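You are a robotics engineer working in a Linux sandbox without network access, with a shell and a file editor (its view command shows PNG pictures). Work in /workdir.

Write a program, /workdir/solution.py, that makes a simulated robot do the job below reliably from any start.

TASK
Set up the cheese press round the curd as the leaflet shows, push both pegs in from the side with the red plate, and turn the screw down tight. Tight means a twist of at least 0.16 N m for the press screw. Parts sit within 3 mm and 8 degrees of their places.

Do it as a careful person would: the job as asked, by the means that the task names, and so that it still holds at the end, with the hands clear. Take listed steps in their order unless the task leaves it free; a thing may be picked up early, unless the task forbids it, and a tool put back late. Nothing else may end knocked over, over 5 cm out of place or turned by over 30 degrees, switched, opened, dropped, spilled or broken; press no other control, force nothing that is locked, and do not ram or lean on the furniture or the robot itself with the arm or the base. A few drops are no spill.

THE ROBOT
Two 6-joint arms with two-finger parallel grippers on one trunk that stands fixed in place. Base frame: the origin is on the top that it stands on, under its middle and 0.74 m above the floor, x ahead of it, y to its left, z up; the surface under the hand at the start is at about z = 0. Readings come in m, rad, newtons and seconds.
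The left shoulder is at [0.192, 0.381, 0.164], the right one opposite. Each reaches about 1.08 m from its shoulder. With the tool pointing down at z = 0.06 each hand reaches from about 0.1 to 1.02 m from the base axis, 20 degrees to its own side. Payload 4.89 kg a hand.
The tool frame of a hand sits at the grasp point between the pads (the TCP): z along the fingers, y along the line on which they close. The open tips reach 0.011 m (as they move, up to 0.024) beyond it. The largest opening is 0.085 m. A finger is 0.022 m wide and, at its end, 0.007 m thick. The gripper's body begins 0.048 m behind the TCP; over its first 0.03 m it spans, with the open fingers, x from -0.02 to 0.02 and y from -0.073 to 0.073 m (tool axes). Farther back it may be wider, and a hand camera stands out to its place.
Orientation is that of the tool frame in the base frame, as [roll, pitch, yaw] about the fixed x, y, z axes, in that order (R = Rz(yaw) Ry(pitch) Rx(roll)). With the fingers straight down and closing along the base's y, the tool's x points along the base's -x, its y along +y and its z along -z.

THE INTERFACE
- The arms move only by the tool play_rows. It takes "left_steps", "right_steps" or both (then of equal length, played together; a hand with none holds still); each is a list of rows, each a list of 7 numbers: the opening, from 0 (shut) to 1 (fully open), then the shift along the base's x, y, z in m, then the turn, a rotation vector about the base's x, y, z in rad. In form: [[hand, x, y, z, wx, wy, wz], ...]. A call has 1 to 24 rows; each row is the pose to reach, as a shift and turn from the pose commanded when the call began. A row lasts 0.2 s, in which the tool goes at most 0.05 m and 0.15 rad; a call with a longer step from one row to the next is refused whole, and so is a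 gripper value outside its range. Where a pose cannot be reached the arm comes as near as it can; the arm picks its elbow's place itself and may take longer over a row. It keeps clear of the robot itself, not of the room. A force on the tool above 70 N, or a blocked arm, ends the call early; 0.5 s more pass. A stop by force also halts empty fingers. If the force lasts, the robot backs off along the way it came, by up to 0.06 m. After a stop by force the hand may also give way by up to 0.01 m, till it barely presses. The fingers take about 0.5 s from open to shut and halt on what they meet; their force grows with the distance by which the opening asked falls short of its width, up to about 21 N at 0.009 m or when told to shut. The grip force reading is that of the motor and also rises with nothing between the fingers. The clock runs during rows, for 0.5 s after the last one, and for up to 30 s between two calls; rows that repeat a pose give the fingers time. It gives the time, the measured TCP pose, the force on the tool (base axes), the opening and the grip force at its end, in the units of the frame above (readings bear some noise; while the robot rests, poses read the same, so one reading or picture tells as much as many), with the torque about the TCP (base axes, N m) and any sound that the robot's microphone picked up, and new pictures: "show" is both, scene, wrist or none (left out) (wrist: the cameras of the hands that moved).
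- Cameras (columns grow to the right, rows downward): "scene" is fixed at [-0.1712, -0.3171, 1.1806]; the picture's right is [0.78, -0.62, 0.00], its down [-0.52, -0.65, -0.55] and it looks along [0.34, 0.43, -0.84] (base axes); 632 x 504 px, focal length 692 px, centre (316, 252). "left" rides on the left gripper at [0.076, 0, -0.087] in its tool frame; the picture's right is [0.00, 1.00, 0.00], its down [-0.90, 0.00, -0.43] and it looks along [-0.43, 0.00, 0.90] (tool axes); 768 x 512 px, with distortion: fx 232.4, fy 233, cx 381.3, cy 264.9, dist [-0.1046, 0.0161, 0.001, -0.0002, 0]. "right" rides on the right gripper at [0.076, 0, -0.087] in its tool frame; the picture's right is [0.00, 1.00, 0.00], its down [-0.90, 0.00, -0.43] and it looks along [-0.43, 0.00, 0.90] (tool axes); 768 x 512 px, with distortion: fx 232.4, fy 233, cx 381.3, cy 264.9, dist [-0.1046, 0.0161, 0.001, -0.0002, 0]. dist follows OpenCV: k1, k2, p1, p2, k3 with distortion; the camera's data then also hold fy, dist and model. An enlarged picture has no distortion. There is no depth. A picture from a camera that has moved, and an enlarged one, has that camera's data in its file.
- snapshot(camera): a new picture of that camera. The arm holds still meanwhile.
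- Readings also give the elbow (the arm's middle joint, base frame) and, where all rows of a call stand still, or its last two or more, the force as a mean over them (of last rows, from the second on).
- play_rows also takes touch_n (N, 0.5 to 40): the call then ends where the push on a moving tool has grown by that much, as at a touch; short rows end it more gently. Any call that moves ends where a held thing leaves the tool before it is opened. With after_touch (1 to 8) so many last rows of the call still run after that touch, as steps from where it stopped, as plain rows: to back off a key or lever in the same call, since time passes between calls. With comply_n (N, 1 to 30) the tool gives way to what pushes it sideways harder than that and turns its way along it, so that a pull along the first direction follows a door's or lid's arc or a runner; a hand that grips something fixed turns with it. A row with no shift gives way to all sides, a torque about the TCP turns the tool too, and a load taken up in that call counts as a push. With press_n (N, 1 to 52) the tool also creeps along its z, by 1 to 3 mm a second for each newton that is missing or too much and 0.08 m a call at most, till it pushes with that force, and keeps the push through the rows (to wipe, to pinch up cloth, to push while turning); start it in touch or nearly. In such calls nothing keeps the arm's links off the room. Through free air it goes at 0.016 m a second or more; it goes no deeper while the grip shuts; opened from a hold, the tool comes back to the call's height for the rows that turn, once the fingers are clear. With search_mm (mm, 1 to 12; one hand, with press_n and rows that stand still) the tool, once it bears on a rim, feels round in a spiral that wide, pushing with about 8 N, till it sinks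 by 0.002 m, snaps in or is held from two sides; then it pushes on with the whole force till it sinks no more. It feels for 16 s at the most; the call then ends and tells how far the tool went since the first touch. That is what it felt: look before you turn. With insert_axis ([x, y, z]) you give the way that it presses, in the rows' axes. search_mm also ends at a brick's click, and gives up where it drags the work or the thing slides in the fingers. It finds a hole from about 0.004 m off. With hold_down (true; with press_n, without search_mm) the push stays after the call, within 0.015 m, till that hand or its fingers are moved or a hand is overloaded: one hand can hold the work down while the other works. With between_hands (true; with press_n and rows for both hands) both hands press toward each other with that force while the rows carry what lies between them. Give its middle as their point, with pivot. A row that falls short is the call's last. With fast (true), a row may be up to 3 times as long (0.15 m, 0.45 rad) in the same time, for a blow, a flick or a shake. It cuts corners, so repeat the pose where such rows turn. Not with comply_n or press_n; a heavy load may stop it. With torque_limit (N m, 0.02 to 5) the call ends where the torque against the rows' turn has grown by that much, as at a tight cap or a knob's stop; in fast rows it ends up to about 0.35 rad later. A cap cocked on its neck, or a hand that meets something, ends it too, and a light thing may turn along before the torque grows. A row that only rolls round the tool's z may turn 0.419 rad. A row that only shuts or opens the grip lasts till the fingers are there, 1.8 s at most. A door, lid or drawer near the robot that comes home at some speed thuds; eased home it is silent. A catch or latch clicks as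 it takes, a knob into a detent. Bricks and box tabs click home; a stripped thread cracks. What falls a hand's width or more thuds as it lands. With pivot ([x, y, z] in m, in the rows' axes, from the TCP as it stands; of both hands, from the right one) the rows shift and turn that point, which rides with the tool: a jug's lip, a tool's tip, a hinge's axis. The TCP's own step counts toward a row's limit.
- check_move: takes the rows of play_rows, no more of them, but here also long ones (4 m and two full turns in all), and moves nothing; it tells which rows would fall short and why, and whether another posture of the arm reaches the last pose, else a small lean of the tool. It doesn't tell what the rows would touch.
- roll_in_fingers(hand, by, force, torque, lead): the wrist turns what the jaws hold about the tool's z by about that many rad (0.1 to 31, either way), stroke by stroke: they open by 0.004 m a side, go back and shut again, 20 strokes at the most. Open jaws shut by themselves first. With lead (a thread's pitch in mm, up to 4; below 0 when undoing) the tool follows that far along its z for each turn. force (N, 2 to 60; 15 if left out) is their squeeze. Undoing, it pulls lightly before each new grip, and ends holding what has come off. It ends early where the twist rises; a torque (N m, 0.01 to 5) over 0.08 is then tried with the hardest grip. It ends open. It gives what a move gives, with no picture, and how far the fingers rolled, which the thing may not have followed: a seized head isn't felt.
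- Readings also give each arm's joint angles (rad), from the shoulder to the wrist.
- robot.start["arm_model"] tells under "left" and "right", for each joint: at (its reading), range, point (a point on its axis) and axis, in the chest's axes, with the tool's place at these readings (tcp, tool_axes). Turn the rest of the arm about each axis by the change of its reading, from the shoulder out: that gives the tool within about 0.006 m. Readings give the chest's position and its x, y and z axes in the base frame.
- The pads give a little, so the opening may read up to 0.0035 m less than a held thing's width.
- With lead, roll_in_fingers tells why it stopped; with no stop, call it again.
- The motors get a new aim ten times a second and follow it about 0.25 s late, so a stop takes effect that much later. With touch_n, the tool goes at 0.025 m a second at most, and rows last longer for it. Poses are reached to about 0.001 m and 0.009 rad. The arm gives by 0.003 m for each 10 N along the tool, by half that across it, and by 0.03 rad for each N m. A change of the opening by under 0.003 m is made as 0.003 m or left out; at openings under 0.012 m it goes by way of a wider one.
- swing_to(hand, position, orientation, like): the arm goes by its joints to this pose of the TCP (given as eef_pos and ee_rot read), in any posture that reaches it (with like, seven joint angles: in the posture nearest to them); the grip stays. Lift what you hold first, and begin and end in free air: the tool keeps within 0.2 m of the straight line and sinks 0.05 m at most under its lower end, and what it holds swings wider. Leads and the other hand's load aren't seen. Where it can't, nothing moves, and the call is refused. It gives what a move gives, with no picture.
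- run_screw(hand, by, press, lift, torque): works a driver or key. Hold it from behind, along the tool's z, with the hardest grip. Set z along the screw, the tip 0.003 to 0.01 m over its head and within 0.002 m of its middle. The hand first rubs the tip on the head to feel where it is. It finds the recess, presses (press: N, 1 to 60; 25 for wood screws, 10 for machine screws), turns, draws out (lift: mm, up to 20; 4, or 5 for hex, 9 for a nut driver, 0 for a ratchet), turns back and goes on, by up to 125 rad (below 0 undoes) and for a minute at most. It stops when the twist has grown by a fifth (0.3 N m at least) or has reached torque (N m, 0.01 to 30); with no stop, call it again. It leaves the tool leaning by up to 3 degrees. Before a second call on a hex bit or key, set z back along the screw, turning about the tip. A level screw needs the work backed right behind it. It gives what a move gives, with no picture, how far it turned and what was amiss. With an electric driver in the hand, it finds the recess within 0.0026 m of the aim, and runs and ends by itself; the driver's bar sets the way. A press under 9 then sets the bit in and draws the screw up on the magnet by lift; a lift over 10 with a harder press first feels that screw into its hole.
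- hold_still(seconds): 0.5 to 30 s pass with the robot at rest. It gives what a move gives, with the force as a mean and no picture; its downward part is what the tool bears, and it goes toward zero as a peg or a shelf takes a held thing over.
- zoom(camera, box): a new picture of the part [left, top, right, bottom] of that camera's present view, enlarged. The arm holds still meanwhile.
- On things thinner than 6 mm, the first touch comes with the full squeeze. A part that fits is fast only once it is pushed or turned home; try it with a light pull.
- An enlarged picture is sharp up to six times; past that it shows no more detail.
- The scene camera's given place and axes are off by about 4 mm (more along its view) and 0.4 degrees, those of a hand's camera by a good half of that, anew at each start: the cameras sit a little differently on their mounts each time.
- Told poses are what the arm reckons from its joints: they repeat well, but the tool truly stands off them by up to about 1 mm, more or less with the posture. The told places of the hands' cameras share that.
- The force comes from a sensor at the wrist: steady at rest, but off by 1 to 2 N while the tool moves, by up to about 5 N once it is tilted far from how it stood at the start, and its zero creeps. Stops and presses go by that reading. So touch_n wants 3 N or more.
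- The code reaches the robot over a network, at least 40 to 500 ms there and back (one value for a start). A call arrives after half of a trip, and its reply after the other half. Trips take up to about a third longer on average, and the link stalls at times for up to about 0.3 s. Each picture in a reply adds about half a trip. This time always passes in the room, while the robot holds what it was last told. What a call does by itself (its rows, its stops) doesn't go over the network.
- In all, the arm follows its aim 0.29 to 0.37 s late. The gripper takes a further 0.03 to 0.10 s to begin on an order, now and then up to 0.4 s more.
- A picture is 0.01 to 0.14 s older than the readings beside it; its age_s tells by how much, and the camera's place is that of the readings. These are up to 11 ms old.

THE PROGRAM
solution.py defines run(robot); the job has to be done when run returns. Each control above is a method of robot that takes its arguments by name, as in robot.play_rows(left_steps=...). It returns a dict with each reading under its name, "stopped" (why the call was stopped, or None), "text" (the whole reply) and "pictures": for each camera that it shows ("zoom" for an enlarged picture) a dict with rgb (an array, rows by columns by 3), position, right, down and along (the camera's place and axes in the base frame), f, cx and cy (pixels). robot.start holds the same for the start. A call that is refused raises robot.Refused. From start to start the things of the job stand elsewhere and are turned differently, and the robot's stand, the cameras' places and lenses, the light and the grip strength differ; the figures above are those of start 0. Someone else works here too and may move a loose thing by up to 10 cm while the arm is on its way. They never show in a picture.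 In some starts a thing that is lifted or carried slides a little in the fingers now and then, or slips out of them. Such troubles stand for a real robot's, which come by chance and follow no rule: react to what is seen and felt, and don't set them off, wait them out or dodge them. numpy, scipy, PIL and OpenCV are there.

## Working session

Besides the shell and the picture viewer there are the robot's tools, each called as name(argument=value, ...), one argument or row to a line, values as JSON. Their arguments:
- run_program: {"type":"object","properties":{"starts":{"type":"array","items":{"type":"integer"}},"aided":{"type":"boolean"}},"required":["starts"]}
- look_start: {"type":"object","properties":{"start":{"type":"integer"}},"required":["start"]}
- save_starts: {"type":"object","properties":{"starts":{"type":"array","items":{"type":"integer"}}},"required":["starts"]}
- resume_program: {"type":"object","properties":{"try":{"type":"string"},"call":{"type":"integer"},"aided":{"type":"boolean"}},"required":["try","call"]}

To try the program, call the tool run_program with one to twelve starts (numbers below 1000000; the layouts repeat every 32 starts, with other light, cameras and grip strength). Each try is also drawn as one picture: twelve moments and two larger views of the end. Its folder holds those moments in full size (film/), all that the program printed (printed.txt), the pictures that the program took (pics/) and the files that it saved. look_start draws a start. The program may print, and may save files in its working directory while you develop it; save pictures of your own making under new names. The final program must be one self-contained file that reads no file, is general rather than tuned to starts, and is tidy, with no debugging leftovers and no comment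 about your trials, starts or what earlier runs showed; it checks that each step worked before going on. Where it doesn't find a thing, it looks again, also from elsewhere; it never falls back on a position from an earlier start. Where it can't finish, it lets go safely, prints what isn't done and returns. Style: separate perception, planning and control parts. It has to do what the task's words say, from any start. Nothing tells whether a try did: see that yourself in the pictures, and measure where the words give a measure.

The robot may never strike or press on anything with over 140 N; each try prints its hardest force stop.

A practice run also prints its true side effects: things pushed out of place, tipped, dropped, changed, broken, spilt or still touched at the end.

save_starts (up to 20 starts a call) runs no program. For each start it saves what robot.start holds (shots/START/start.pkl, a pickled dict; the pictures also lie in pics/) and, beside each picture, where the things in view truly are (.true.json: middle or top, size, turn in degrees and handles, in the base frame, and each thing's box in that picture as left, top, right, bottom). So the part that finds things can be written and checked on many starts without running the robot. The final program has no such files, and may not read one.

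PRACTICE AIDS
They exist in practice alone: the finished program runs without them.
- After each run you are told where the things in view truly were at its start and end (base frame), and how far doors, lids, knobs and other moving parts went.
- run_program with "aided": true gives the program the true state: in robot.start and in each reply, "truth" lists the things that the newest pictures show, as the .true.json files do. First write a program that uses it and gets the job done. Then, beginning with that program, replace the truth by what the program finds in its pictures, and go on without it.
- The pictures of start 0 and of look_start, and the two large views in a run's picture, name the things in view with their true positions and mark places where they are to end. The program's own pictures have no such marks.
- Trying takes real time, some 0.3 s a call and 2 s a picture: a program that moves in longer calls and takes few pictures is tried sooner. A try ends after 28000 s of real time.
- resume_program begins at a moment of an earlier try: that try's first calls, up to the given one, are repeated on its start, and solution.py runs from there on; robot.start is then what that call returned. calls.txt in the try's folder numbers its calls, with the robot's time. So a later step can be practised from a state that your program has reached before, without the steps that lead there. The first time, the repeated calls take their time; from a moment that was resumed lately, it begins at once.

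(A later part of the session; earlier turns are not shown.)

View /tmp/m.png

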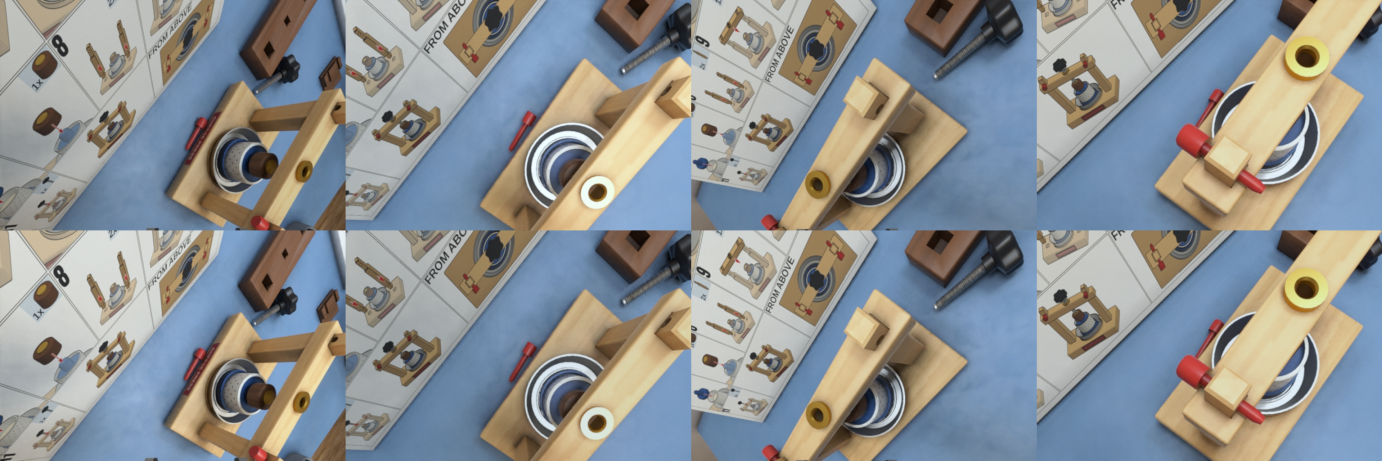

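```bash
cd /workdir && ls dev
```

```text
__pycache__
askew.py
build.py
cam18.pkl
cams2.pkl
clear_fit.py
cols.pkl
devkit.py
dims.py
draw.py
drop.py
ed.py
exp1.py
exp2.py
exp3.py
exp4.py
exp5.py
exp6.py
exp7.py
exphead.py
expkit.py
kin_test.py
load.py
m15.py
m7.py
measure.py
mock.py
mont.py
offline.py
plain.py
plan_test.py
probes.py
qlib.py
replay.py
rest_test.py
ride.py
rz.py
screw_views.py
screwfit.py
shape.py
spy.py
stock.py
sum.sh
surv.py
t.py
t2.py
t3.py
t4.py
truth.py
twice.py
why.py
why2.py
```

```bash
cd /workdir && cat src/80_skills.py
```

```text
# ======================================================================================
# Control: handling the parts
# ======================================================================================

CURD_GAP, KNOB_GAP = 0.051, 0.066

# Twists of the press screw in N m: where it begins to bear, and what it is tightened to.
SNUG, TIGHT = 0.08, 0.26


def carrying_speed(arm):
    return 0.4 if arm.load.thing.kind == "curd" else 0.7


def observe(arm, thing):
    """Looks at a loose thing from where the hand is, and for it if it isn't where it was."""
    scene, views = arm.rig.scene, [arm.look(thing.corners, 0.012)]
    if scene.refit(thing, views, least=SURE) < SURE and not scene.relocate(thing, views + [arm.look()]):
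        where, thing.T = thing.middle, None
        raise Trouble(f"the {thing.kind} is not where it was seen", where)


def close_in(arm, thing, tool):
    """Brings the open fingers round a thing, looking at it on the way; tells whether it lay as planned."""
    hold = inverse(grasp_frame(thing)) @ tool
    arm.move_to(tool @ shift(0, 0, -STANDOFF))
    observe(arm, thing)
    if not close_to(grasp_frame(thing) @ hold, tool, 4 * MM, 0.07):
        return False
    arm.go(grasp_frame(thing) @ hold @ shift(0, 0, -0.035), 0.4)
    observe(arm, thing)
    if not close_to(grasp_frame(thing) @ hold, tool, 5 * MM, 0.09):
        arm.withdraw()
        return False
    tool = grasp_frame(thing) @ hold
    arm.go(tool @ shift(0, 0, -0.028), 0.3)
    touched = arm.go(tool, 0.08, touch_n=5)
    if distance(arm.tool, tool) > 2.5 * MM:
        raise (Trouble(f"the fingers met something beside the {thing.kind}", thing.middle) if touched
               else OutOfReach(f"the {arm.name} arm stopped short of the {thing.kind}"))
    return True


def approach(arm, thing, grasp, tool):
    """Closes in on a thing, from another side if it turns out to lie otherwise."""
    arm.grip(grasp.gap)
    for _ in range(3):
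        with arm.heading_for(tool):
            if close_in(arm, thing, tool):
                return
        cost, tool = best_pick(arm, thing, grasp)
        if not np.isfinite(cost):
            break
    raise Trouble(f"the {thing.kind} has to be taken another way")


def take(arm, thing, grasp, tool):
    """Picks a thing up and measures how it sits in the hand."""
    approach(arm, thing, grasp, tool)
    held, where = inverse(arm.tool) @ thing.T, thing.middle
    arm.grip(CURD_GAP if thing.kind == "curd" else 0.0)
    if thing.kind != "curd" and not -(8 if thing.kind == "screw" else 4) * MM < arm.gap - grasp.width < 3 * MM:
        arm.grip(grasp.gap)
        raise Trouble(f"the fingers did not shut on the {thing.kind} as they should", where)
    if thing.kind == "post" and abs(arm.gap - grasp.width) > 1.1 * MM:
        held = held @ tipped(90, Z)
    arm.load, arm.first_hold, arm.first_gap = Load(thing, held), held, arm.gap
    thing.T, thing.held = None, True
    start = arm.aim
    if arm.go(shift(0.014 * Z) @ start, 0.1, touch_n=12):
        arm.go(start, 0.1, touch_n=12)
        let_go(arm)
        raise Trouble(f"the {thing.kind} is caught on something", where)
    arm.go(shift(LIFT * Z) @ start, 0.4)
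    measure_load(arm, [look_at_load(arm)])


def look_at_load(arm):
    return arm.look(apply(arm.tool @ arm.load.T, skin_of(arm.load.thing.kind)[0][::7]), 0.012)


def measure_load(arm, views):
    """Updates how the load sits in the hand, from views taken where the hand is now."""
    thing = arm.load.thing
    holds = [arm.first_hold] + [arm.load.T] * (not close_to(arm.load.T, arm.first_hold, 3 * MM, 0.05))
    sighting = fit_held(thing.kind, [arm.tool @ T for T in holds], arm.tool, arm.gap, views, arm.rig.scene.scenery())
    if arm.load_astray or max(sighting.score, sighting.support - 0.3) < 0.4:
        raise arm.lost() if thing.kind == "curd" else Trouble(f"the {thing.kind} has shifted in the hand")
    arm.load = Load(thing, inverse(arm.tool) @ sighting.T)


def sight_place(arm, place):
    """Measures the load and the press afresh; gives the place as it then turns out."""
    scene, thing = arm.rig.scene, arm.load.thing
    skin = skin_of(thing.kind)[0][::7]
    points = apply(arm.tool @ arm.load.T, skin)
    leading = points[points @ place.way > (points @ place.way).max() - 0.03]
    views = [arm.look(np.vstack([leading, leading + (place.T[:3, 3] - (arm.tool @ arm.load.T)[:3, 3]) / 2]), 0.012),
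             arm.look(np.vstack([points, scene.base.corners]))]
    if thing.kind == "screw":
        views.append(look_at_load(arm))
    measure_load(arm, views)
    carried = arm.tool @ arm.load.T
    if place.side is not None:
        load = [(thing.body, carried)]
        if not scene.press_stands(views, load) and not scene.relocate_press(views + [arm.look()], load):
            raise Trouble("the base is not where it was seen", scene.base.middle)
        for support in supports_of(scene, thing.kind, place.side):
            scene.refit(support, views, 0.0015, 0.5, load)
        place = place_of(scene, thing.kind, place.side)
    return turned_like(place, thing.kind, carried)


def tool_for(arm, place, back):
    """The tool's pose that holds the load `back` short of its place."""
    return shift(-back * place.way) @ place.T @ inverse(arm.load.T)


def hover(arm, place):
    """Carries the load to just before its place; gives that place as last seen."""
    for _ in range(4):
        cost, place = best_place(arm, arm.load, arm.gap, place)
        if not np.isfinite(cost):
            break
        with arm.heading_for(tool_for(arm, place, 0)):
            arm.move_to(tool_for(arm, place, place.entry + HOVER), carrying_speed(arm))
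        place = sight_place(arm, place)
        if close_to(tool_for(arm, place, place.entry + HOVER), arm.aim, 8 * MM, 0.08):
            return place
    raise Trouble(f"the {arm.load.thing.kind} can't be brought to its place as it is held")


def push_in(arm, place, aside):
    """Moves the load into its place, harder if it sticks; gives how far short of home it ends."""
    kind = arm.load.thing.kind
    arm.go(shift(aside) @ tool_for(arm, place, place.entry - 2 * MM), 0.2)
    if kind == "curd":
        arm.go(tool_for(arm, place, 0.7 * MM), 0.08)
    further = MM if kind == "peg" else 7 * MM
    for force in FITS[kind].pushes if place.side is not None else FITS[kind].pushes[:1]:
        arm.go(shift(aside) @ tool_for(arm, place, -further), 0.05, touch_n=force)
        if misfit(kind, arm.tool @ arm.load.T, place)[0] < 1.5 * MM:
            break
    return misfit(kind, arm.tool @ arm.load.T, place)[0]


def insert(arm, place, attempt):
    """From just before its place, moves the load home; where it won't go, backs out again. Tells whether it may be let go.

    A part that binds well inside its seat would drag that along if pulled out, but settles once the fingers open."""
    kind, clear = arm.load.thing.kind, arm.aim
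    inside = 0.01 if place.side is None else FITS[kind].inside * MM
    arm.go(tool_for(arm, place, place.entry), 0.3)
    place = sight_place(arm, place)
    if close_to(tool_for(arm, place, place.entry), arm.aim, 4 * MM, 0.05):
        aside = place.T[:3, :3] @ apply(turn(Z, 2.1 * attempt), 0.7 * MM * X) * (attempt > 1)
        if push_in(arm, place, aside) < inside:
            return True
    arm.go(shift(((clear - arm.aim)[:3, 3] @ place.way) * place.way) @ arm.aim, 0.1)
    return False


def centre_mould(arm):
    """Slides the hoop, which is in its seat and still held, onto the base's axis; drainer and curd go along."""
    scene, before = arm.rig.scene, (arm.tool @ arm.load.T)[:3, 3]
    aside = (scene.base.T[:3, 3] - before) * [1, 1, 0]
    if np.linalg.norm(aside) > 0.7 * MM:
        arm.go(shift(aside + 0.8 * MM * Z) @ arm.aim, 0.03, touch_n=4)
        for part in scene.of_kind("drainer", "curd"):
            part.T = shift(((arm.tool @ arm.load.T)[:3, 3] - before) * [1, 1, 0]) @ part.T


def let_go(arm):
    """Opens the fingers and draws the hand back."""
    thing, held = arm.load
    thing.T, thing.held, arm.load = arm.tool @ held, False, None
    arm.grip(released_gap(thing.kind, CURD_WIDTH if thing.kind == "curd" else arm.gap))
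    arm.go(arm.aim @ shift(0, 0, -0.025), 0.15)
    arm.go(arm.aim @ shift(0, 0, 0.025 - STANDOFF), 0.4)


def deliver(arm, place):
    """Takes the load to its place, lets go, and checks by eye how it sits."""
    thing = arm.load.thing
    for attempt in range(5):
        place = hover(arm, place)
        with arm.heading_for(tool_for(arm, place, 0)):
            if insert(arm, place, attempt):
                break
    else:
        raise Trouble(f"the {thing.kind} would not go into its place", place.T[:3, 3])
    if thing.kind == "hoop" and place.side is not None:
        centre_mould(arm)
    let_go(arm)
    if place.side is None:
        sunk = levelled(thing.kind, thing.T)
        thing.T = shift(-lowest_point(thing.kind, sunk) * Z) @ sunk
        observe(arm, thing)
    else:
        check_fit(arm, thing, place)


def check_fit(arm, thing, place):
    """Books a part that has just been let go as fitted, if it is seen to sit in its place."""
    scene, views = arm.rig.scene, [arm.look(thing.corners)]
    if misfit(thing.kind, thing.T, place)[0] > FITS[thing.kind].slack * MM:
        thing.T = best_of(settle(thing.kind, T, views, scene.scenery([thing]), 0.003, 1.5) for T in (thing.T, place.T)).T
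    if scene.refit(thing, views, 0.003, 1.5) < DOUBTFUL or not seat(scene, thing):
        raise Trouble(f"the {thing.kind} does not seem to sit right", thing.middle)


def set_aside(arm):
    """Puts the load down on a free spot of the table, or else on what lies under it; gives where it then is.

    The load may not sit in the hand as believed, so it is carried slowly and lowered by touch from well above."""
    thing = arm.load.thing
    with suppress(Trouble):
        for spot in table_places(arm.rig.scene, thing, arm.tool[:3, 3]):
            cost, place = best_place(arm, arm.load, arm.gap, spot)
            if np.isfinite(cost) and arm.travel(tool_for(arm, place, HOVER + 1.2 * thing.body.radius), 0.35):
                break
    if not arm.load:
        return arm.tool[:3, 3]
    height = lowest_point(thing.kind, arm.tool @ arm.load.T)
    with suppress(OutOfReach):
        arm.go(shift((0.7 * MM - height if thing.kind == "curd" else -0.02 - height) * Z) @ arm.aim, 0.08, touch_n=4)
    let_go(arm)
    return thing.middle


def shove_clear(rig, thing):
    """Pushes a lying thing out into the open with the shut finger tips; tells whether there was a way to."""
    for way in shoves_for(rig.scene, thing)[:10]:
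        chosen = best_hand(rig, lambda arm: best_shove(arm, thing, way))
        if chosen:
            arm, tool, parking = chosen
            arm.other.park(parking)
            arm.grip(0.0)
            with arm.heading_for(tool):
                if close_in(arm, thing, tool):
                    start = arm.aim
                    arm.go(shift(way) @ start, 0.1, touch_n=5)
                    thing.T = shift((arm.aim - start)[:3, 3]) @ thing.T
                    arm.follow([[shift(-4 * MM * unit(way)) @ arm.aim], [arm.aim @ shift(0, 0, -STANDOFF)]], 0.3)
            return True
    return False


def peg_gap(scene, peg):
    return misfit("peg", peg.T, place_of(scene, "peg", peg.side))[0]


def push_home(rig, peg):
    """Pushes a peg's head up to the beam with the shut fingers."""
    scene = rig.scene
    way = place_of(scene, "peg", peg.side).way
    chosen = best_hand(rig, lambda arm: best_push(arm, peg, way))
    if not chosen:
        raise Trouble("no hand can get behind the peg")
    arm, tool, parking = chosen
    arm.other.park(parking)
    arm.grip(0.0)
    behind = shift(-(peg_gap(scene, peg) + 6 * MM) * way) @ tool
    with arm.heading_for(tool):
        arm.move_to(behind @ shift(0, 0, -0.05))
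        arm.go(behind, 0.2)
        arm.go(shift(1.5 * MM * way) @ tool, 0.03, touch_n=4)
    arm.go(behind, 0.2)
    arm.go(behind @ shift(0, 0, -STANDOFF), 0.4)
    peg.T = shift(peg_gap(scene, peg) * way) @ peg.T
    go_to_viewpoint(arm, apply(peg.T, PEG_SHAFT * Z), 0.19, 0.0, 0.0)
    check_peg(arm, peg)


def check_peg(arm, peg):
    scene = arm.rig.scene
    views = [arm.look(peg.corners, 0.025)]
    for thing in supports_of(scene, "peg", peg.side):
        scene.refit(thing, views, 0.002, 0.3)
    if scene.refit(peg, views, 0.003, 0.5) < DOUBTFUL:
        raise Trouble("a peg is not where it was put", peg.middle)


def screw_gap(scene):
    """How far the screw's tip stands over the pressure block."""
    block = scene.fitted("block")
    return scene.fitted("screw").T[2, 3] - apply(block.T, block.body.high[2] * Z)[2]


def check_screw(arm, screw):
    scene, beam = arm.rig.scene, arm.rig.scene.fitted("beam")
    views = [arm.look(screw.corners), arm.look(beam.corners)]
    if min(scene.refit(beam, views, 0.002, 0.5), scene.refit(screw, views, 0.002, 3)) < DOUBTFUL:
        raise Trouble("the screw is not where it was put", screw.middle)


def wind(arm, screw):
    """Grips the knob and turns it through a stroke; tells whether it came tight.

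    The arm overruns a stop by torque, so near the end the knob is turned in small steps, with the twist read after each."""
    def screwed(angle):
        return shift(-angle * SCREW_PITCH / (2 * np.pi) * Z) @ start @ turn(Z, angle)

    start, first_roll, zero = arm.aim, arm.joints[5], arm.reading("moment")[2]
    arm.grip(0.0)
    angle, twist, small_steps = 0.0, 0.0, 4
    for _ in range(120):
        if twist > TIGHT or angle > STROKE - 0.02 or not 0.042 < arm.gap < 0.054:
            break
        if small_steps > 0 or twist > SNUG:
            angles, small_steps = [angle + 0.03] * 3, small_steps - 1
            stopped = arm.play([screwed(a) for a in angles])
        else:
            angles = np.minimum(np.arange(angle, STROKE, 0.1)[:24] + 0.1, STROKE)
            stopped = arm.play([screwed(a) for a in angles], torque_limit=SNUG)
        angle, twist = angles[-1], arm.reading("moment")[2] - zero
        if stopped:
            angle, small_steps = abs(arm.joints[5] - first_roll), 12
    arm.grip(KNOB_GAP)
    screw.T = screwed(angle) @ inverse(start) @ screw.T
    if twist > TIGHT:
        return True
    if angle < STROKE - 0.02:
        raise Trouble("the fingers could not turn the screw's knob", screw.middle)
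    arm.follow([[screwed(angle) @ turn(Z, -back) for back in np.linspace(0, angle, 4)]])
    return False


def tighten(rig):
    """Turns the screw down till it resists with the twist TIGHT."""
    scene, screw = rig.scene, rig.scene.fitted("screw")
    chosen = best_hand(rig, lambda arm: best_knob_grip(arm, screw, KNOB_GAP))
    if not chosen:
        raise Trouble("no hand can get at the screw")
    arm, tool, parking = chosen
    arm.other.park(parking)
    arm.grip(KNOB_GAP)
    arm.move_to(shift(STANDOFF * Z) @ tool)
    check_screw(arm, screw)
    tool = knob_pose(screw, tool)
    arm.go(shift(0.03 * Z) @ tool, 0.3)
    if arm.go(tool, 0.08, touch_n=5):
        raise Trouble("the fingers met the screw's knob", screw.middle)
    strokes = int((max(screw_gap(scene), 0) + 4 * MM) / (SCREW_PITCH * STROKE / (2 * np.pi))) + 1
    tight = any(wind(arm, screw) for _ in range(strokes))
    arm.go(shift(STANDOFF * Z) @ arm.aim, 0.3)
    check_screw(arm, screw)
    if not tight:
        raise Trouble("the screw did not come tight", screw.middle)
    if screw_gap(scene) > 6 * MM:
        raise Trouble("the screw is stuck above the block", screw.middle)
```

```bash
cd /workdir && cat dev/rest_test.py dev/plan_test.py dev/why2.py | head -120; grep "==" runs/056_start201/log.txt | cut -c1-160; cat src/22_robot_shapes.py; sed -n 1,90p src/24_parts.py
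```

```text
# every part in every way of resting: can it be brought into the press?
exec(open('/workdir/dev/offline.py').read())
def setq(arm,q):
    a=np.array(arm.rig.state[arm.name+'_joint angles'],float); a[Kinematics.JOINTS]=q; arm.rig.state[arm.name+'_joint angles']=a
s=int(sys.argv[1]); rig=rig_of(s); S=rig.scene; rng=np.random.default_rng(s)
for arm in rig.arms: setq(arm,arm.parking())
for kind in KIT[1:]:
    th=[t for t in S.parts if t.kind==kind and not t.fitted][0]
    last=sum(t.kind==kind and not t.fitted for t in S.parts)==1
    for i,rest in enumerate(rests_of(kind) if last else []):
        if i==0 or (sys.argv[2:] and kind not in sys.argv[2:]): continue
        for _ in range(200):
            T=shift(*(S.base.middle[:2]+rng.uniform(-0.25,0.25,2)),0)@turn(Z,rng.uniform(0,7))@rest; P=apply(T,skin_of(kind)[0][::5])
            if S.distance(P,0.03,[th]).min()>0.01 and min(c.depth(P).min() for c in S.stand)>0.08 and P[:,1].max()<S.left_edge+0.2: break
        th.T=T; out=[]; t0=time.time(); keep={t:t.T for t in S.loose()}
        for k in range(4):
            P=plan_step(rig,kind,[])
            if P is None: out.append('FAIL'); break
            out.append(f'{P.thing.kind}:{P.arm.name[0]}{P.cost:.1f}/g{P.grasp.cost:.1f}')
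            if P.place.side is not None: break
            P.thing.T=P.place.T
            if leans(P.thing.kind,P.thing.T): T2=levelled(P.thing.kind,P.thing.T); P.thing.T=shift(-lowest_point(P.thing.kind,T2)*Z)@T2
        for t,v in keep.items(): t.T=v
        print(s,kind,i,T[:2,3].round(2),*out,f'{time.time()-t0:.0f}s',flush=True)
    pl=open_places(S,kind)[0]; th.T=pl.T; th.fitted=True; th.side=pl.side
exec(open('/workdir/dev/offline.py').read())
def setq(arm,q):
    a=np.array(arm.rig.state[arm.name+'_joint angles'],float); a[Kinematics.JOINTS]=q; arm.rig.state[arm.name+'_joint angles']=a
for s in map(int,sys.argv[1:]):
    rig=rig_of(s); S=rig.scene; out=[]; t0=time.time()
    for arm in rig.arms: setq(arm,arm.parking())
    for kind in KIT[1:]:
      for k in range(4):
        t1=time.time(); P=plan_step(rig,kind,[]); dt=time.time()-t1
        if P is None:
            th=[t for t in S.parts if t.kind==kind and not t.fitted][0]; out.append(f'[{kind} {"FAIL" if th.T is not None else "unseen"} {dt:.0f}s]'); pl=open_places(S,kind)[0]
        else:
            th,pl=P.thing,P.place
            if P.cost>2.2 or pl.side is None or P.parking[0]<-1.4: out.append(f'{th.kind}{"(stage)" if pl.side is None else ""}:{P.arm.name[0]}{P.cost:.1f}/g{P.grasp.cost:.1f}/t{np.degrees(np.arccos(-P.tool[2,2])):.0f}/p{P.parking[0]:.1f}/{dt:.0f}s')
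        th.T=pl.T
        if pl.side is not None: th.fitted=True; th.side=pl.side; break
    print(s,'%.0fs'%(time.time()-t0),*out,flush=True)
# why no grasp in a checkpoint: python dev/why2.py RUN CK KIND
exec(open('/workdir/dev/replay.py').read())
exec(open('/workdir/dev/why.py').read().split("if __name__")[0].split('\n',1)[1])
def why(rig,th):
    res=[]
    with rig.arms_parked(Arm.PARKING):
      for arm in rig.arms:
        for g in grasps_for(th.kind):
            tools=grasp_frame(th)@symmetries(th.kind)@g.T; tools=tools[(tools[:,2,2]<-0.35)&(np.abs(tools[:,2,1])<0.4)]
            for tl in tools:
                m=arm.mover(g.gap,None,[th]); w=min([blame(m,tl@shift(0,0,-b)) for b in (0,0.03,0.075)]+[blame(arm.mover(g.width,None,[th]),tl)]+[blame(arm.mover(g.width,Load(th,inverse(g.T))),shift(h*Z)@tl) for h in (0.03,0.06)])
                res.append((float(round(w[0]*1000,1)),w[1],arm.name,float(round(g.cost,2)),round(g.width*1000),round(g.gap*1000),round(np.degrees(np.arccos(-tl[2,2])))))
    print(*sorted(res,reverse=True)[:8],sep='\n')
if __name__=='__main__':
    R=Run(sys.argv[1]); rig=R.ck(int(sys.argv[2])); S=rig.scene; th=[p for p in S.loose() if p.kind==sys.argv[3]][0]
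    print([a.camera.calibrated for a in rig.arms]); why(rig,th); cv2.imwrite('/workdir/viz/a.png',draw_top(S,th.middle,0.2,520))
[72 172s c81] == dish dish left cost 1.36 g0.00 w5/23 tilt 19 side 0 at [0.063 0.141 0.011] park -1.0
[101 256s c108] == dish dish right cost 1.48 g0.00 w5/23 tilt 19 side 0 at [0.121 0.14  0.011] park -1.0
[127 310s c129] == drainer drainer right cost 5.30 g1.12 w76/85 tilt 30 side 0 at [0.261 0.443 0.009] park -1.0
[152 374s c142] == curd curd left cost 3.21 g0.00 w56/74 tilt 0 side 0 at [0.291 0.311 0.019] park -1.0
[179 423s c149] == hoop hoop right cost 0.92 g0.00 w67/85 tilt 0 side 0 at [0.419 0.229 0.027] park -1.0
[204 472s c155] == follower follower left cost 0.93 g0.00 w22/40 tilt 0 side 0 at [ 0.278 -0.191  0.017] park -1.0
[230 517s c160] == block block right cost 1.09 g0.35 w40/58 tilt 20 side 0 at [ 0.167 -0.213  0.013] park -1.0
[255 560s c163] == post post right cost 0.38 g0.00 w20/38 tilt 0 side -1 at [ 0.367 -0.33   0.096] park -1.0
[279 594s c165] == post post left cost 2.14 g1.09 w30/48 tilt 36 side 1 at [ 0.159 -0.138  0.024] park -1.0
[284 610s c191] == post beam left cost 7.83 g3.00 w24/42 tilt 13 side None at [0.221 0.029 0.028] park -1.0
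[288 642s c194] == post post right cost 2.96 g1.09 w30/48 tilt 39 side 1 at [ 0.155 -0.14   0.016] park -1.0
[315 696s c201] == beam beam right cost 0.56 g0.00 w36/54 tilt 0 side 0 at [0.221 0.029 0.015] park -1.0
[340 733s c205] == peg peg right cost 1.58 g0.35 w16/34 tilt 14 side 1 at [ 0.373 -0.26   0.007] park -1.0
[364 772s c213] == peg peg right cost 3.54 g0.00 w16/34 tilt 6 side -1 at [ 0.273 -0.139  0.006] park -1.0
[408 864s c225] == screw screw right cost 4.29 g2.00 w17/35 tilt 33 side None at [ 0.391 -0.171  0.017] park -1.0
[435 909s c234] == screw screw right cost 1.35 g0.20 w52/70 tilt 21 side 0 at [ 0.208 -0.138  0.016] park -1.0
# ======================================================================================
# The robot's own shape
# ======================================================================================

FULL_GAP, PAD_GIVE = 0.0853, 1.3 * MM
CAMERA_MOUNT = frame((0.0756, 0, -0.087), (-0.4307, 0, 0.9025), Y)
TOOL_DOWN = frame((0, 0, 0), -Z, -X)

# The robot may stop an arm that comes nearer than this to its own shoulder and column, a column's foot, or the other arm.
OWN_BERTH, FOOT_BERTH, OTHER_BERTH, LEAST_BERTH = 0.028, 0.042, 0.034, 0.005


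def finger_reach(gap):
    """How far the finger tips stand beyond the tool's origin at an opening."""
    return 0.011 - 0.044 + np.sqrt(0.0575 ** 2 - (0.037 - (FULL_GAP - gap) / 2) ** 2)


def bar(a, b, width, thickness):
    """A link of the gripper, between two points (y, z) of the tool frame."""
    a, b = np.array([0, *a]), np.array([0, *b])
    half = np.array([width, thickness, thickness]) / 2
    return Block(-half, half + np.linalg.norm(b - a) * Z, radius=0.45 * thickness, place=frame(a, b - a, X))


def finger_pads(gap):
    y, tip = gap / 2, finger_reach(gap)
    return [Block((-0.011, y, tip - 0.038), (0.011, y + 0.0073, tip), place=turn(Z, a)) for a in (0, np.pi)]


@lru_cache(None)
def gripper_body(gap_mm):
    """The gripper in the tool frame, for an opening in whole millimetres."""
    gap = gap_mm * MM
    y, tip, shut = gap / 2, finger_reach(gap), 1 - gap / FULL_GAP
    solids = finger_pads(gap)
    elbow = (0.063 - 0.012 * shut ** 1.5, -0.088 + 0.024 * shut)
    for a in (0, np.pi):
        solids.append(Block((-0.008, y + 0.007, tip - 0.045), (0.008, y + 0.0138, tip - 0.0065), place=turn(Z, a)))
    for s in (-1, 1):
        inner, outer = (s * (y + 0.0075), tip - 0.043), (s * (y + 0.026), tip - 0.051)
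        solids += [bar(inner, (s * 0.013, -0.078), 0.036, 0.012), bar(inner, outer, 0.026, 0.012),
                   bar(outer, (s * elbow[0], elbow[1]), 0.027, 0.013)]
    solids += [Block((-0.017, -0.022, -0.075), (0.017, 0.022, -0.049)),
               Block((-0.02, -0.05, -0.095), (0.02, 0.05, -0.066), radius=0.012)]
    return Body(solids)


def spheres_in(block):
    """Spheres (x, y, z, radius) that fill a block."""
    radius = block.half.min()
    ticks = [np.linspace(lo + radius, hi - radius, int(np.ceil((hi - lo - 2 * radius) / (1.9 * radius) - 0.01)) + 1)
             for lo, hi in zip(block.low, block.high)]
    centres = apply(block.place, list(itertools.product(*ticks)))
    return np.column_stack([centres, np.full(len(centres), radius)])


@lru_cache(None)
def hand_spheres(gap_mm):
    """Rows of (x, y, z, radius, margin) that stand for the gripper and its camera."""
    solids = gripper_body(gap_mm).solids
    corners = np.vstack([pad.corners() for pad in solids[:2]])
    groups = [(np.column_stack([corners, np.zeros(len(corners))]), MM),
              (np.vstack([spheres_in(s) for s in solids[:4]]), 1.2 * MM),
              (np.vstack([spheres_in(s) for s in solids[4:]]), 3 * MM),
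              (np.array([[0, 0, -0.105, 0.04], [0, 0, -0.135, 0.043], [-0.042, 0, -0.105, 0.022],
                         [0.05, 0, -0.11, 0.02], [0.082, -0.01, -0.099, 0.024], [0.082, 0.01, -0.099, 0.024]]), 8 * MM)]
    return np.vstack([np.column_stack([rows, np.full(len(rows), margin)]) for rows, margin in groups])


def arm_capsules(kinematics, q):
    """The arm's links as (start, end, radius), from the shoulder to the wrist, for rows of joint angles."""
    c = kinematics.chain(q)
    side, link, elbow, wrist, knuckle = (c[k] for k in ("side", "link", "elbow", "wrist", "knuckle"))
    base, tool_z = kinematics.base + 0 * side, c["tool"][:, :3, 2]
    offset = kinematics.shoulder_offset * side
    return [(base + 0.05 * side, base + 0.158 * side, 0.062), (base + offset, elbow + offset, 0.052),
            (elbow + 0.02 * side, elbow + 0.155 * side, 0.06), (elbow, wrist, 0.042),
            (wrist - 0.015 * side, wrist + 0.11 * side, 0.042), (knuckle - 0.11 * link, knuckle, 0.042),
            (knuckle - 0.02 * tool_z, knuckle + 0.085 * tool_z, 0.042)]


def stand_capsules(bases):
    """What of the robot never moves: the arms' columns and the camera pole between them."""
    found = [((0, 0, 0), (0, 0, 0.03), 0.05), ((-0.08, 0, 0.075), (0.025, 0, 0.075), 0.035),
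             ((-0.01, 0, 0.08), (-0.2, 0, 0.9), 0.025)]
    for base in bases:
        foot = base * [1, 1, 0]
        found += [(foot, foot + 0.016 * Z, 0.078), (foot + 0.054 * Z, foot + 0.056 * Z, 0.062, FOOT_BERTH),
                  (foot + 0.062 * Z, base + 0.015 * Z, 0.062, OWN_BERTH)]
    return [Capsule(*c) for c in found]


class Capsule:
    """A round-ended rod in the base frame; it screens and collides like a body, and arms give it a berth."""

    def __init__(self, start, end, thickness, berth=LEAST_BERTH):
        self.start, self.span = np.ravel(start).astype(float), np.ravel(end) - np.ravel(start)
        self.thickness, self.berth = thickness, berth
        self.middle = self.start + self.span / 2
        self.radius = np.linalg.norm(self.span) / 2 + thickness

    def depth(self, points, within=None):
        p = points - self.start
        p = p - np.clip(p @ self.span / (self.span @ self.span), 0, 1)[..., None] * self.span
        return np.sqrt(np.einsum("...i,...i", p, p)) - self.thickness
# ======================================================================================
# The kit: each part's shape in millimetres, with z up as it stands in the finished press
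# ======================================================================================


def profile(colour, *vertices, **options):
    return Lathe([tuple(MM * v for v in vertex) for vertex in vertices], colour, **options)


def plank(half_x, half_y, low, high, colour="wood", x=0.0, y=0.0, radius=0.0, bevel=None, place=None):
    return Block(MM * np.array([x - half_x, y - half_y, low]), MM * np.array([x + half_x, y + half_y, high]),
                 colour, MM * radius, bevel and tuple(MM * v for v in bevel), place)


def tipped(degrees, axis=X):
    return turn(axis, np.radians(degrees))


BASE_TOP, POST_SPAN = 0.036, 0.088
POST_FOOT, POST_SHOULDER, POST_HOLE = 0.024, 0.143, 0.171
BEAM_SIDE, PEG_SHAFT, PEG_LENGTH = 0.018, 0.0452, 0.0612
SCREW_KNOB, SCREW_PITCH = 0.08, 1.75 * MM
CURD_WIDTH = 0.056

# The drainer's floor mirrors the lamps, so it is given no colour.
BODIES = {
    "base": Body([plank(118, 68, 0, 36, radius=3), plank(40, 0.4, 6, 30, "red", y=-68),
                  profile("wood", (52, 36), (56.8, 36), (56, 40.8), (53.4, 40.8), (52, 38))],
                 [plank(9, 10.1, 11, 36, x=x) for x in (-88, 88)]),
    "dish": Body([profile("steel", (0, 0), (50, 0), (58, 24), (55.8, 24), (48.6, 3.8), (42, 3.8), (41.2, 7.9),
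                          (39.8, 7.9), (38.8, 3.8), (0, 3.8))]),
    "drainer": Body([profile("blue", (34.1, 0), (38, 0), (38, 18), (35.3, 18), (34.1, 16), (34.1, 5)),
                     profile(None, (0, 0), (36, 0), (36, 5), (0, 5))]),
    "curd": Body([profile("cream", (0, 0), (28, 0, 3.9), (28, 36, 3.9), (0, 36))]),
    "hoop": Body([profile("white", (29.8, 0), (33.4, 0), (33.4, 51.8, 0.8), (29.8, 51.8))]),
    "follower": Body([profile("blue", (0, 0), (29.4, 0), (29.4, 10), (11, 10), (11, 30.5), (9.6, 33), (0, 33))]),
    "block": Body([profile("brown", (0, 11.7), (11.5, 11.7), (12, 0), (20, 0), (19.7, 24, 2.5), (0, 24)),
                   profile("brass", (0, 24), (11, 24), (11, 25.6), (0, 25.6))]),
    "post": Body([plank(14, 15, 24, 143, radius=2), plank(8.7, 9.8, 0, 24), plank(9, 10, 143, 191, bevel=(1.9, 2.4))],
                 [profile(None, (0, -10), (4.1, -10), (4.1, 10), (0, 10), place=shift(POST_HOLE * Z) @ tipped(90))]),
    "beam": Body([plank(112, 18, 0, 23.5, radius=2),
                  profile("brass", (6.4, 23.5), (14, 23.5), (14, 28.2), (7.8, 28.2), (6.4, 26.2))],
                 [plank(9.3, 10.3, 0, 23.5, x=x) for x in (-88, 88)]
                 + [profile(None, (0, -1), (6.3, -1), (6.3, 30), (0, 30))]),
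    "peg": Body([profile("red", (0, 0), (2.35, 0), (3.82, 4.5), (3.82, 45.2), (7.82, 45.2), (7.82, 58.4, 1), (6.6, 61.2),
                         (0, 61.2))], spacing=1.5 * MM),
    "screw": Body([profile("steel", (0, 0), (4.85, 0), (4.85, 2.4), (5.6, 3.3), (5.6, 60.5), (0, 60.5), roughness=1.8),
                   profile("black", (0, 60.5), (9.7, 60.5), (9.7, 68.5), (20, 71.9), (0, 71.9)),
                   Star(25.55 * MM, 71.9 * MM, 88.1 * MM, 4 * MM, 6, 2.15 * MM, "black")], spacing=2 * MM),
    "leaflet": Body([plank(210, 152, -1, 0, "paper", y=152, place=shift(-0.0965 * Y) @ tipped(60.6)),
                     plank(210, 73, 0, 80, None, y=23), plank(210, 42, 80, 160, None, y=38),
                     plank(210, 12, 160, 230, None, y=47)], spacing=10 * MM),
    "holder": Body([plank(88, 32, 0, 34, "brown", radius=2)], spacing=5 * MM),
    "rest": Body([plank(34, 30, 0, 5, "brown"), plank(34, 14, 5, 14, "brown", y=10)]),
    "saucer": Body([profile("green", (0, 0), (44, 0), (45.5, 8), (0, 8))]),
}

KIT = ("base", "dish", "drainer", "curd", "hoop", "follower", "block", "post", "post", "beam", "peg", "peg", "screw")
BYSTANDERS = ("leaflet", "leaflet", "holder", "rest", "saucer")

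# How many equal turns about z leave a thing the same; the others are round.
FOLDS = {"base": 1, "post": 2, "beam": 2, "leaflet": 1, "holder": 2, "rest": 1}
REVERSIBLE = ("curd", "hoop")

# The ways in which a thing can rest besides upright.
TOPPLED = {"curd": [tipped(90)], "hoop": [tipped(90)], "block": [tipped(90), tipped(180)],
           "follower": [tipped(132), tipped(180)], "post": [tipped(90), tipped(90, Y)], "beam": [tipped(90)],
           "peg": [tipped(83.7), tipped(180)], "screw": [tipped(75.3), tipped(180)]}


@lru_cache(None)
def skin_of(kind):
    """Points on a thing's outside, with their normals and colours."""
    body = BODIES[kind]
    return body.skin(np.clip(body.radius / 14, 2 * MM, 20 * MM))


def lowest_point(kind, T):
    body = BODIES[kind]
    ridges = body.ridges
    return (apply(T, ridges.point)[:, 2] - ridges.radius).min()


def set_down(kind, R, floor=0.0):
    """The pose of a thing so turned, with its middle over the origin and its lowest point on a floor."""
    T = R @ shift(-BODIES[kind].middle)
    return shift((floor - lowest_point(kind, T)) * Z) @ T


@lru_cache(None)
```

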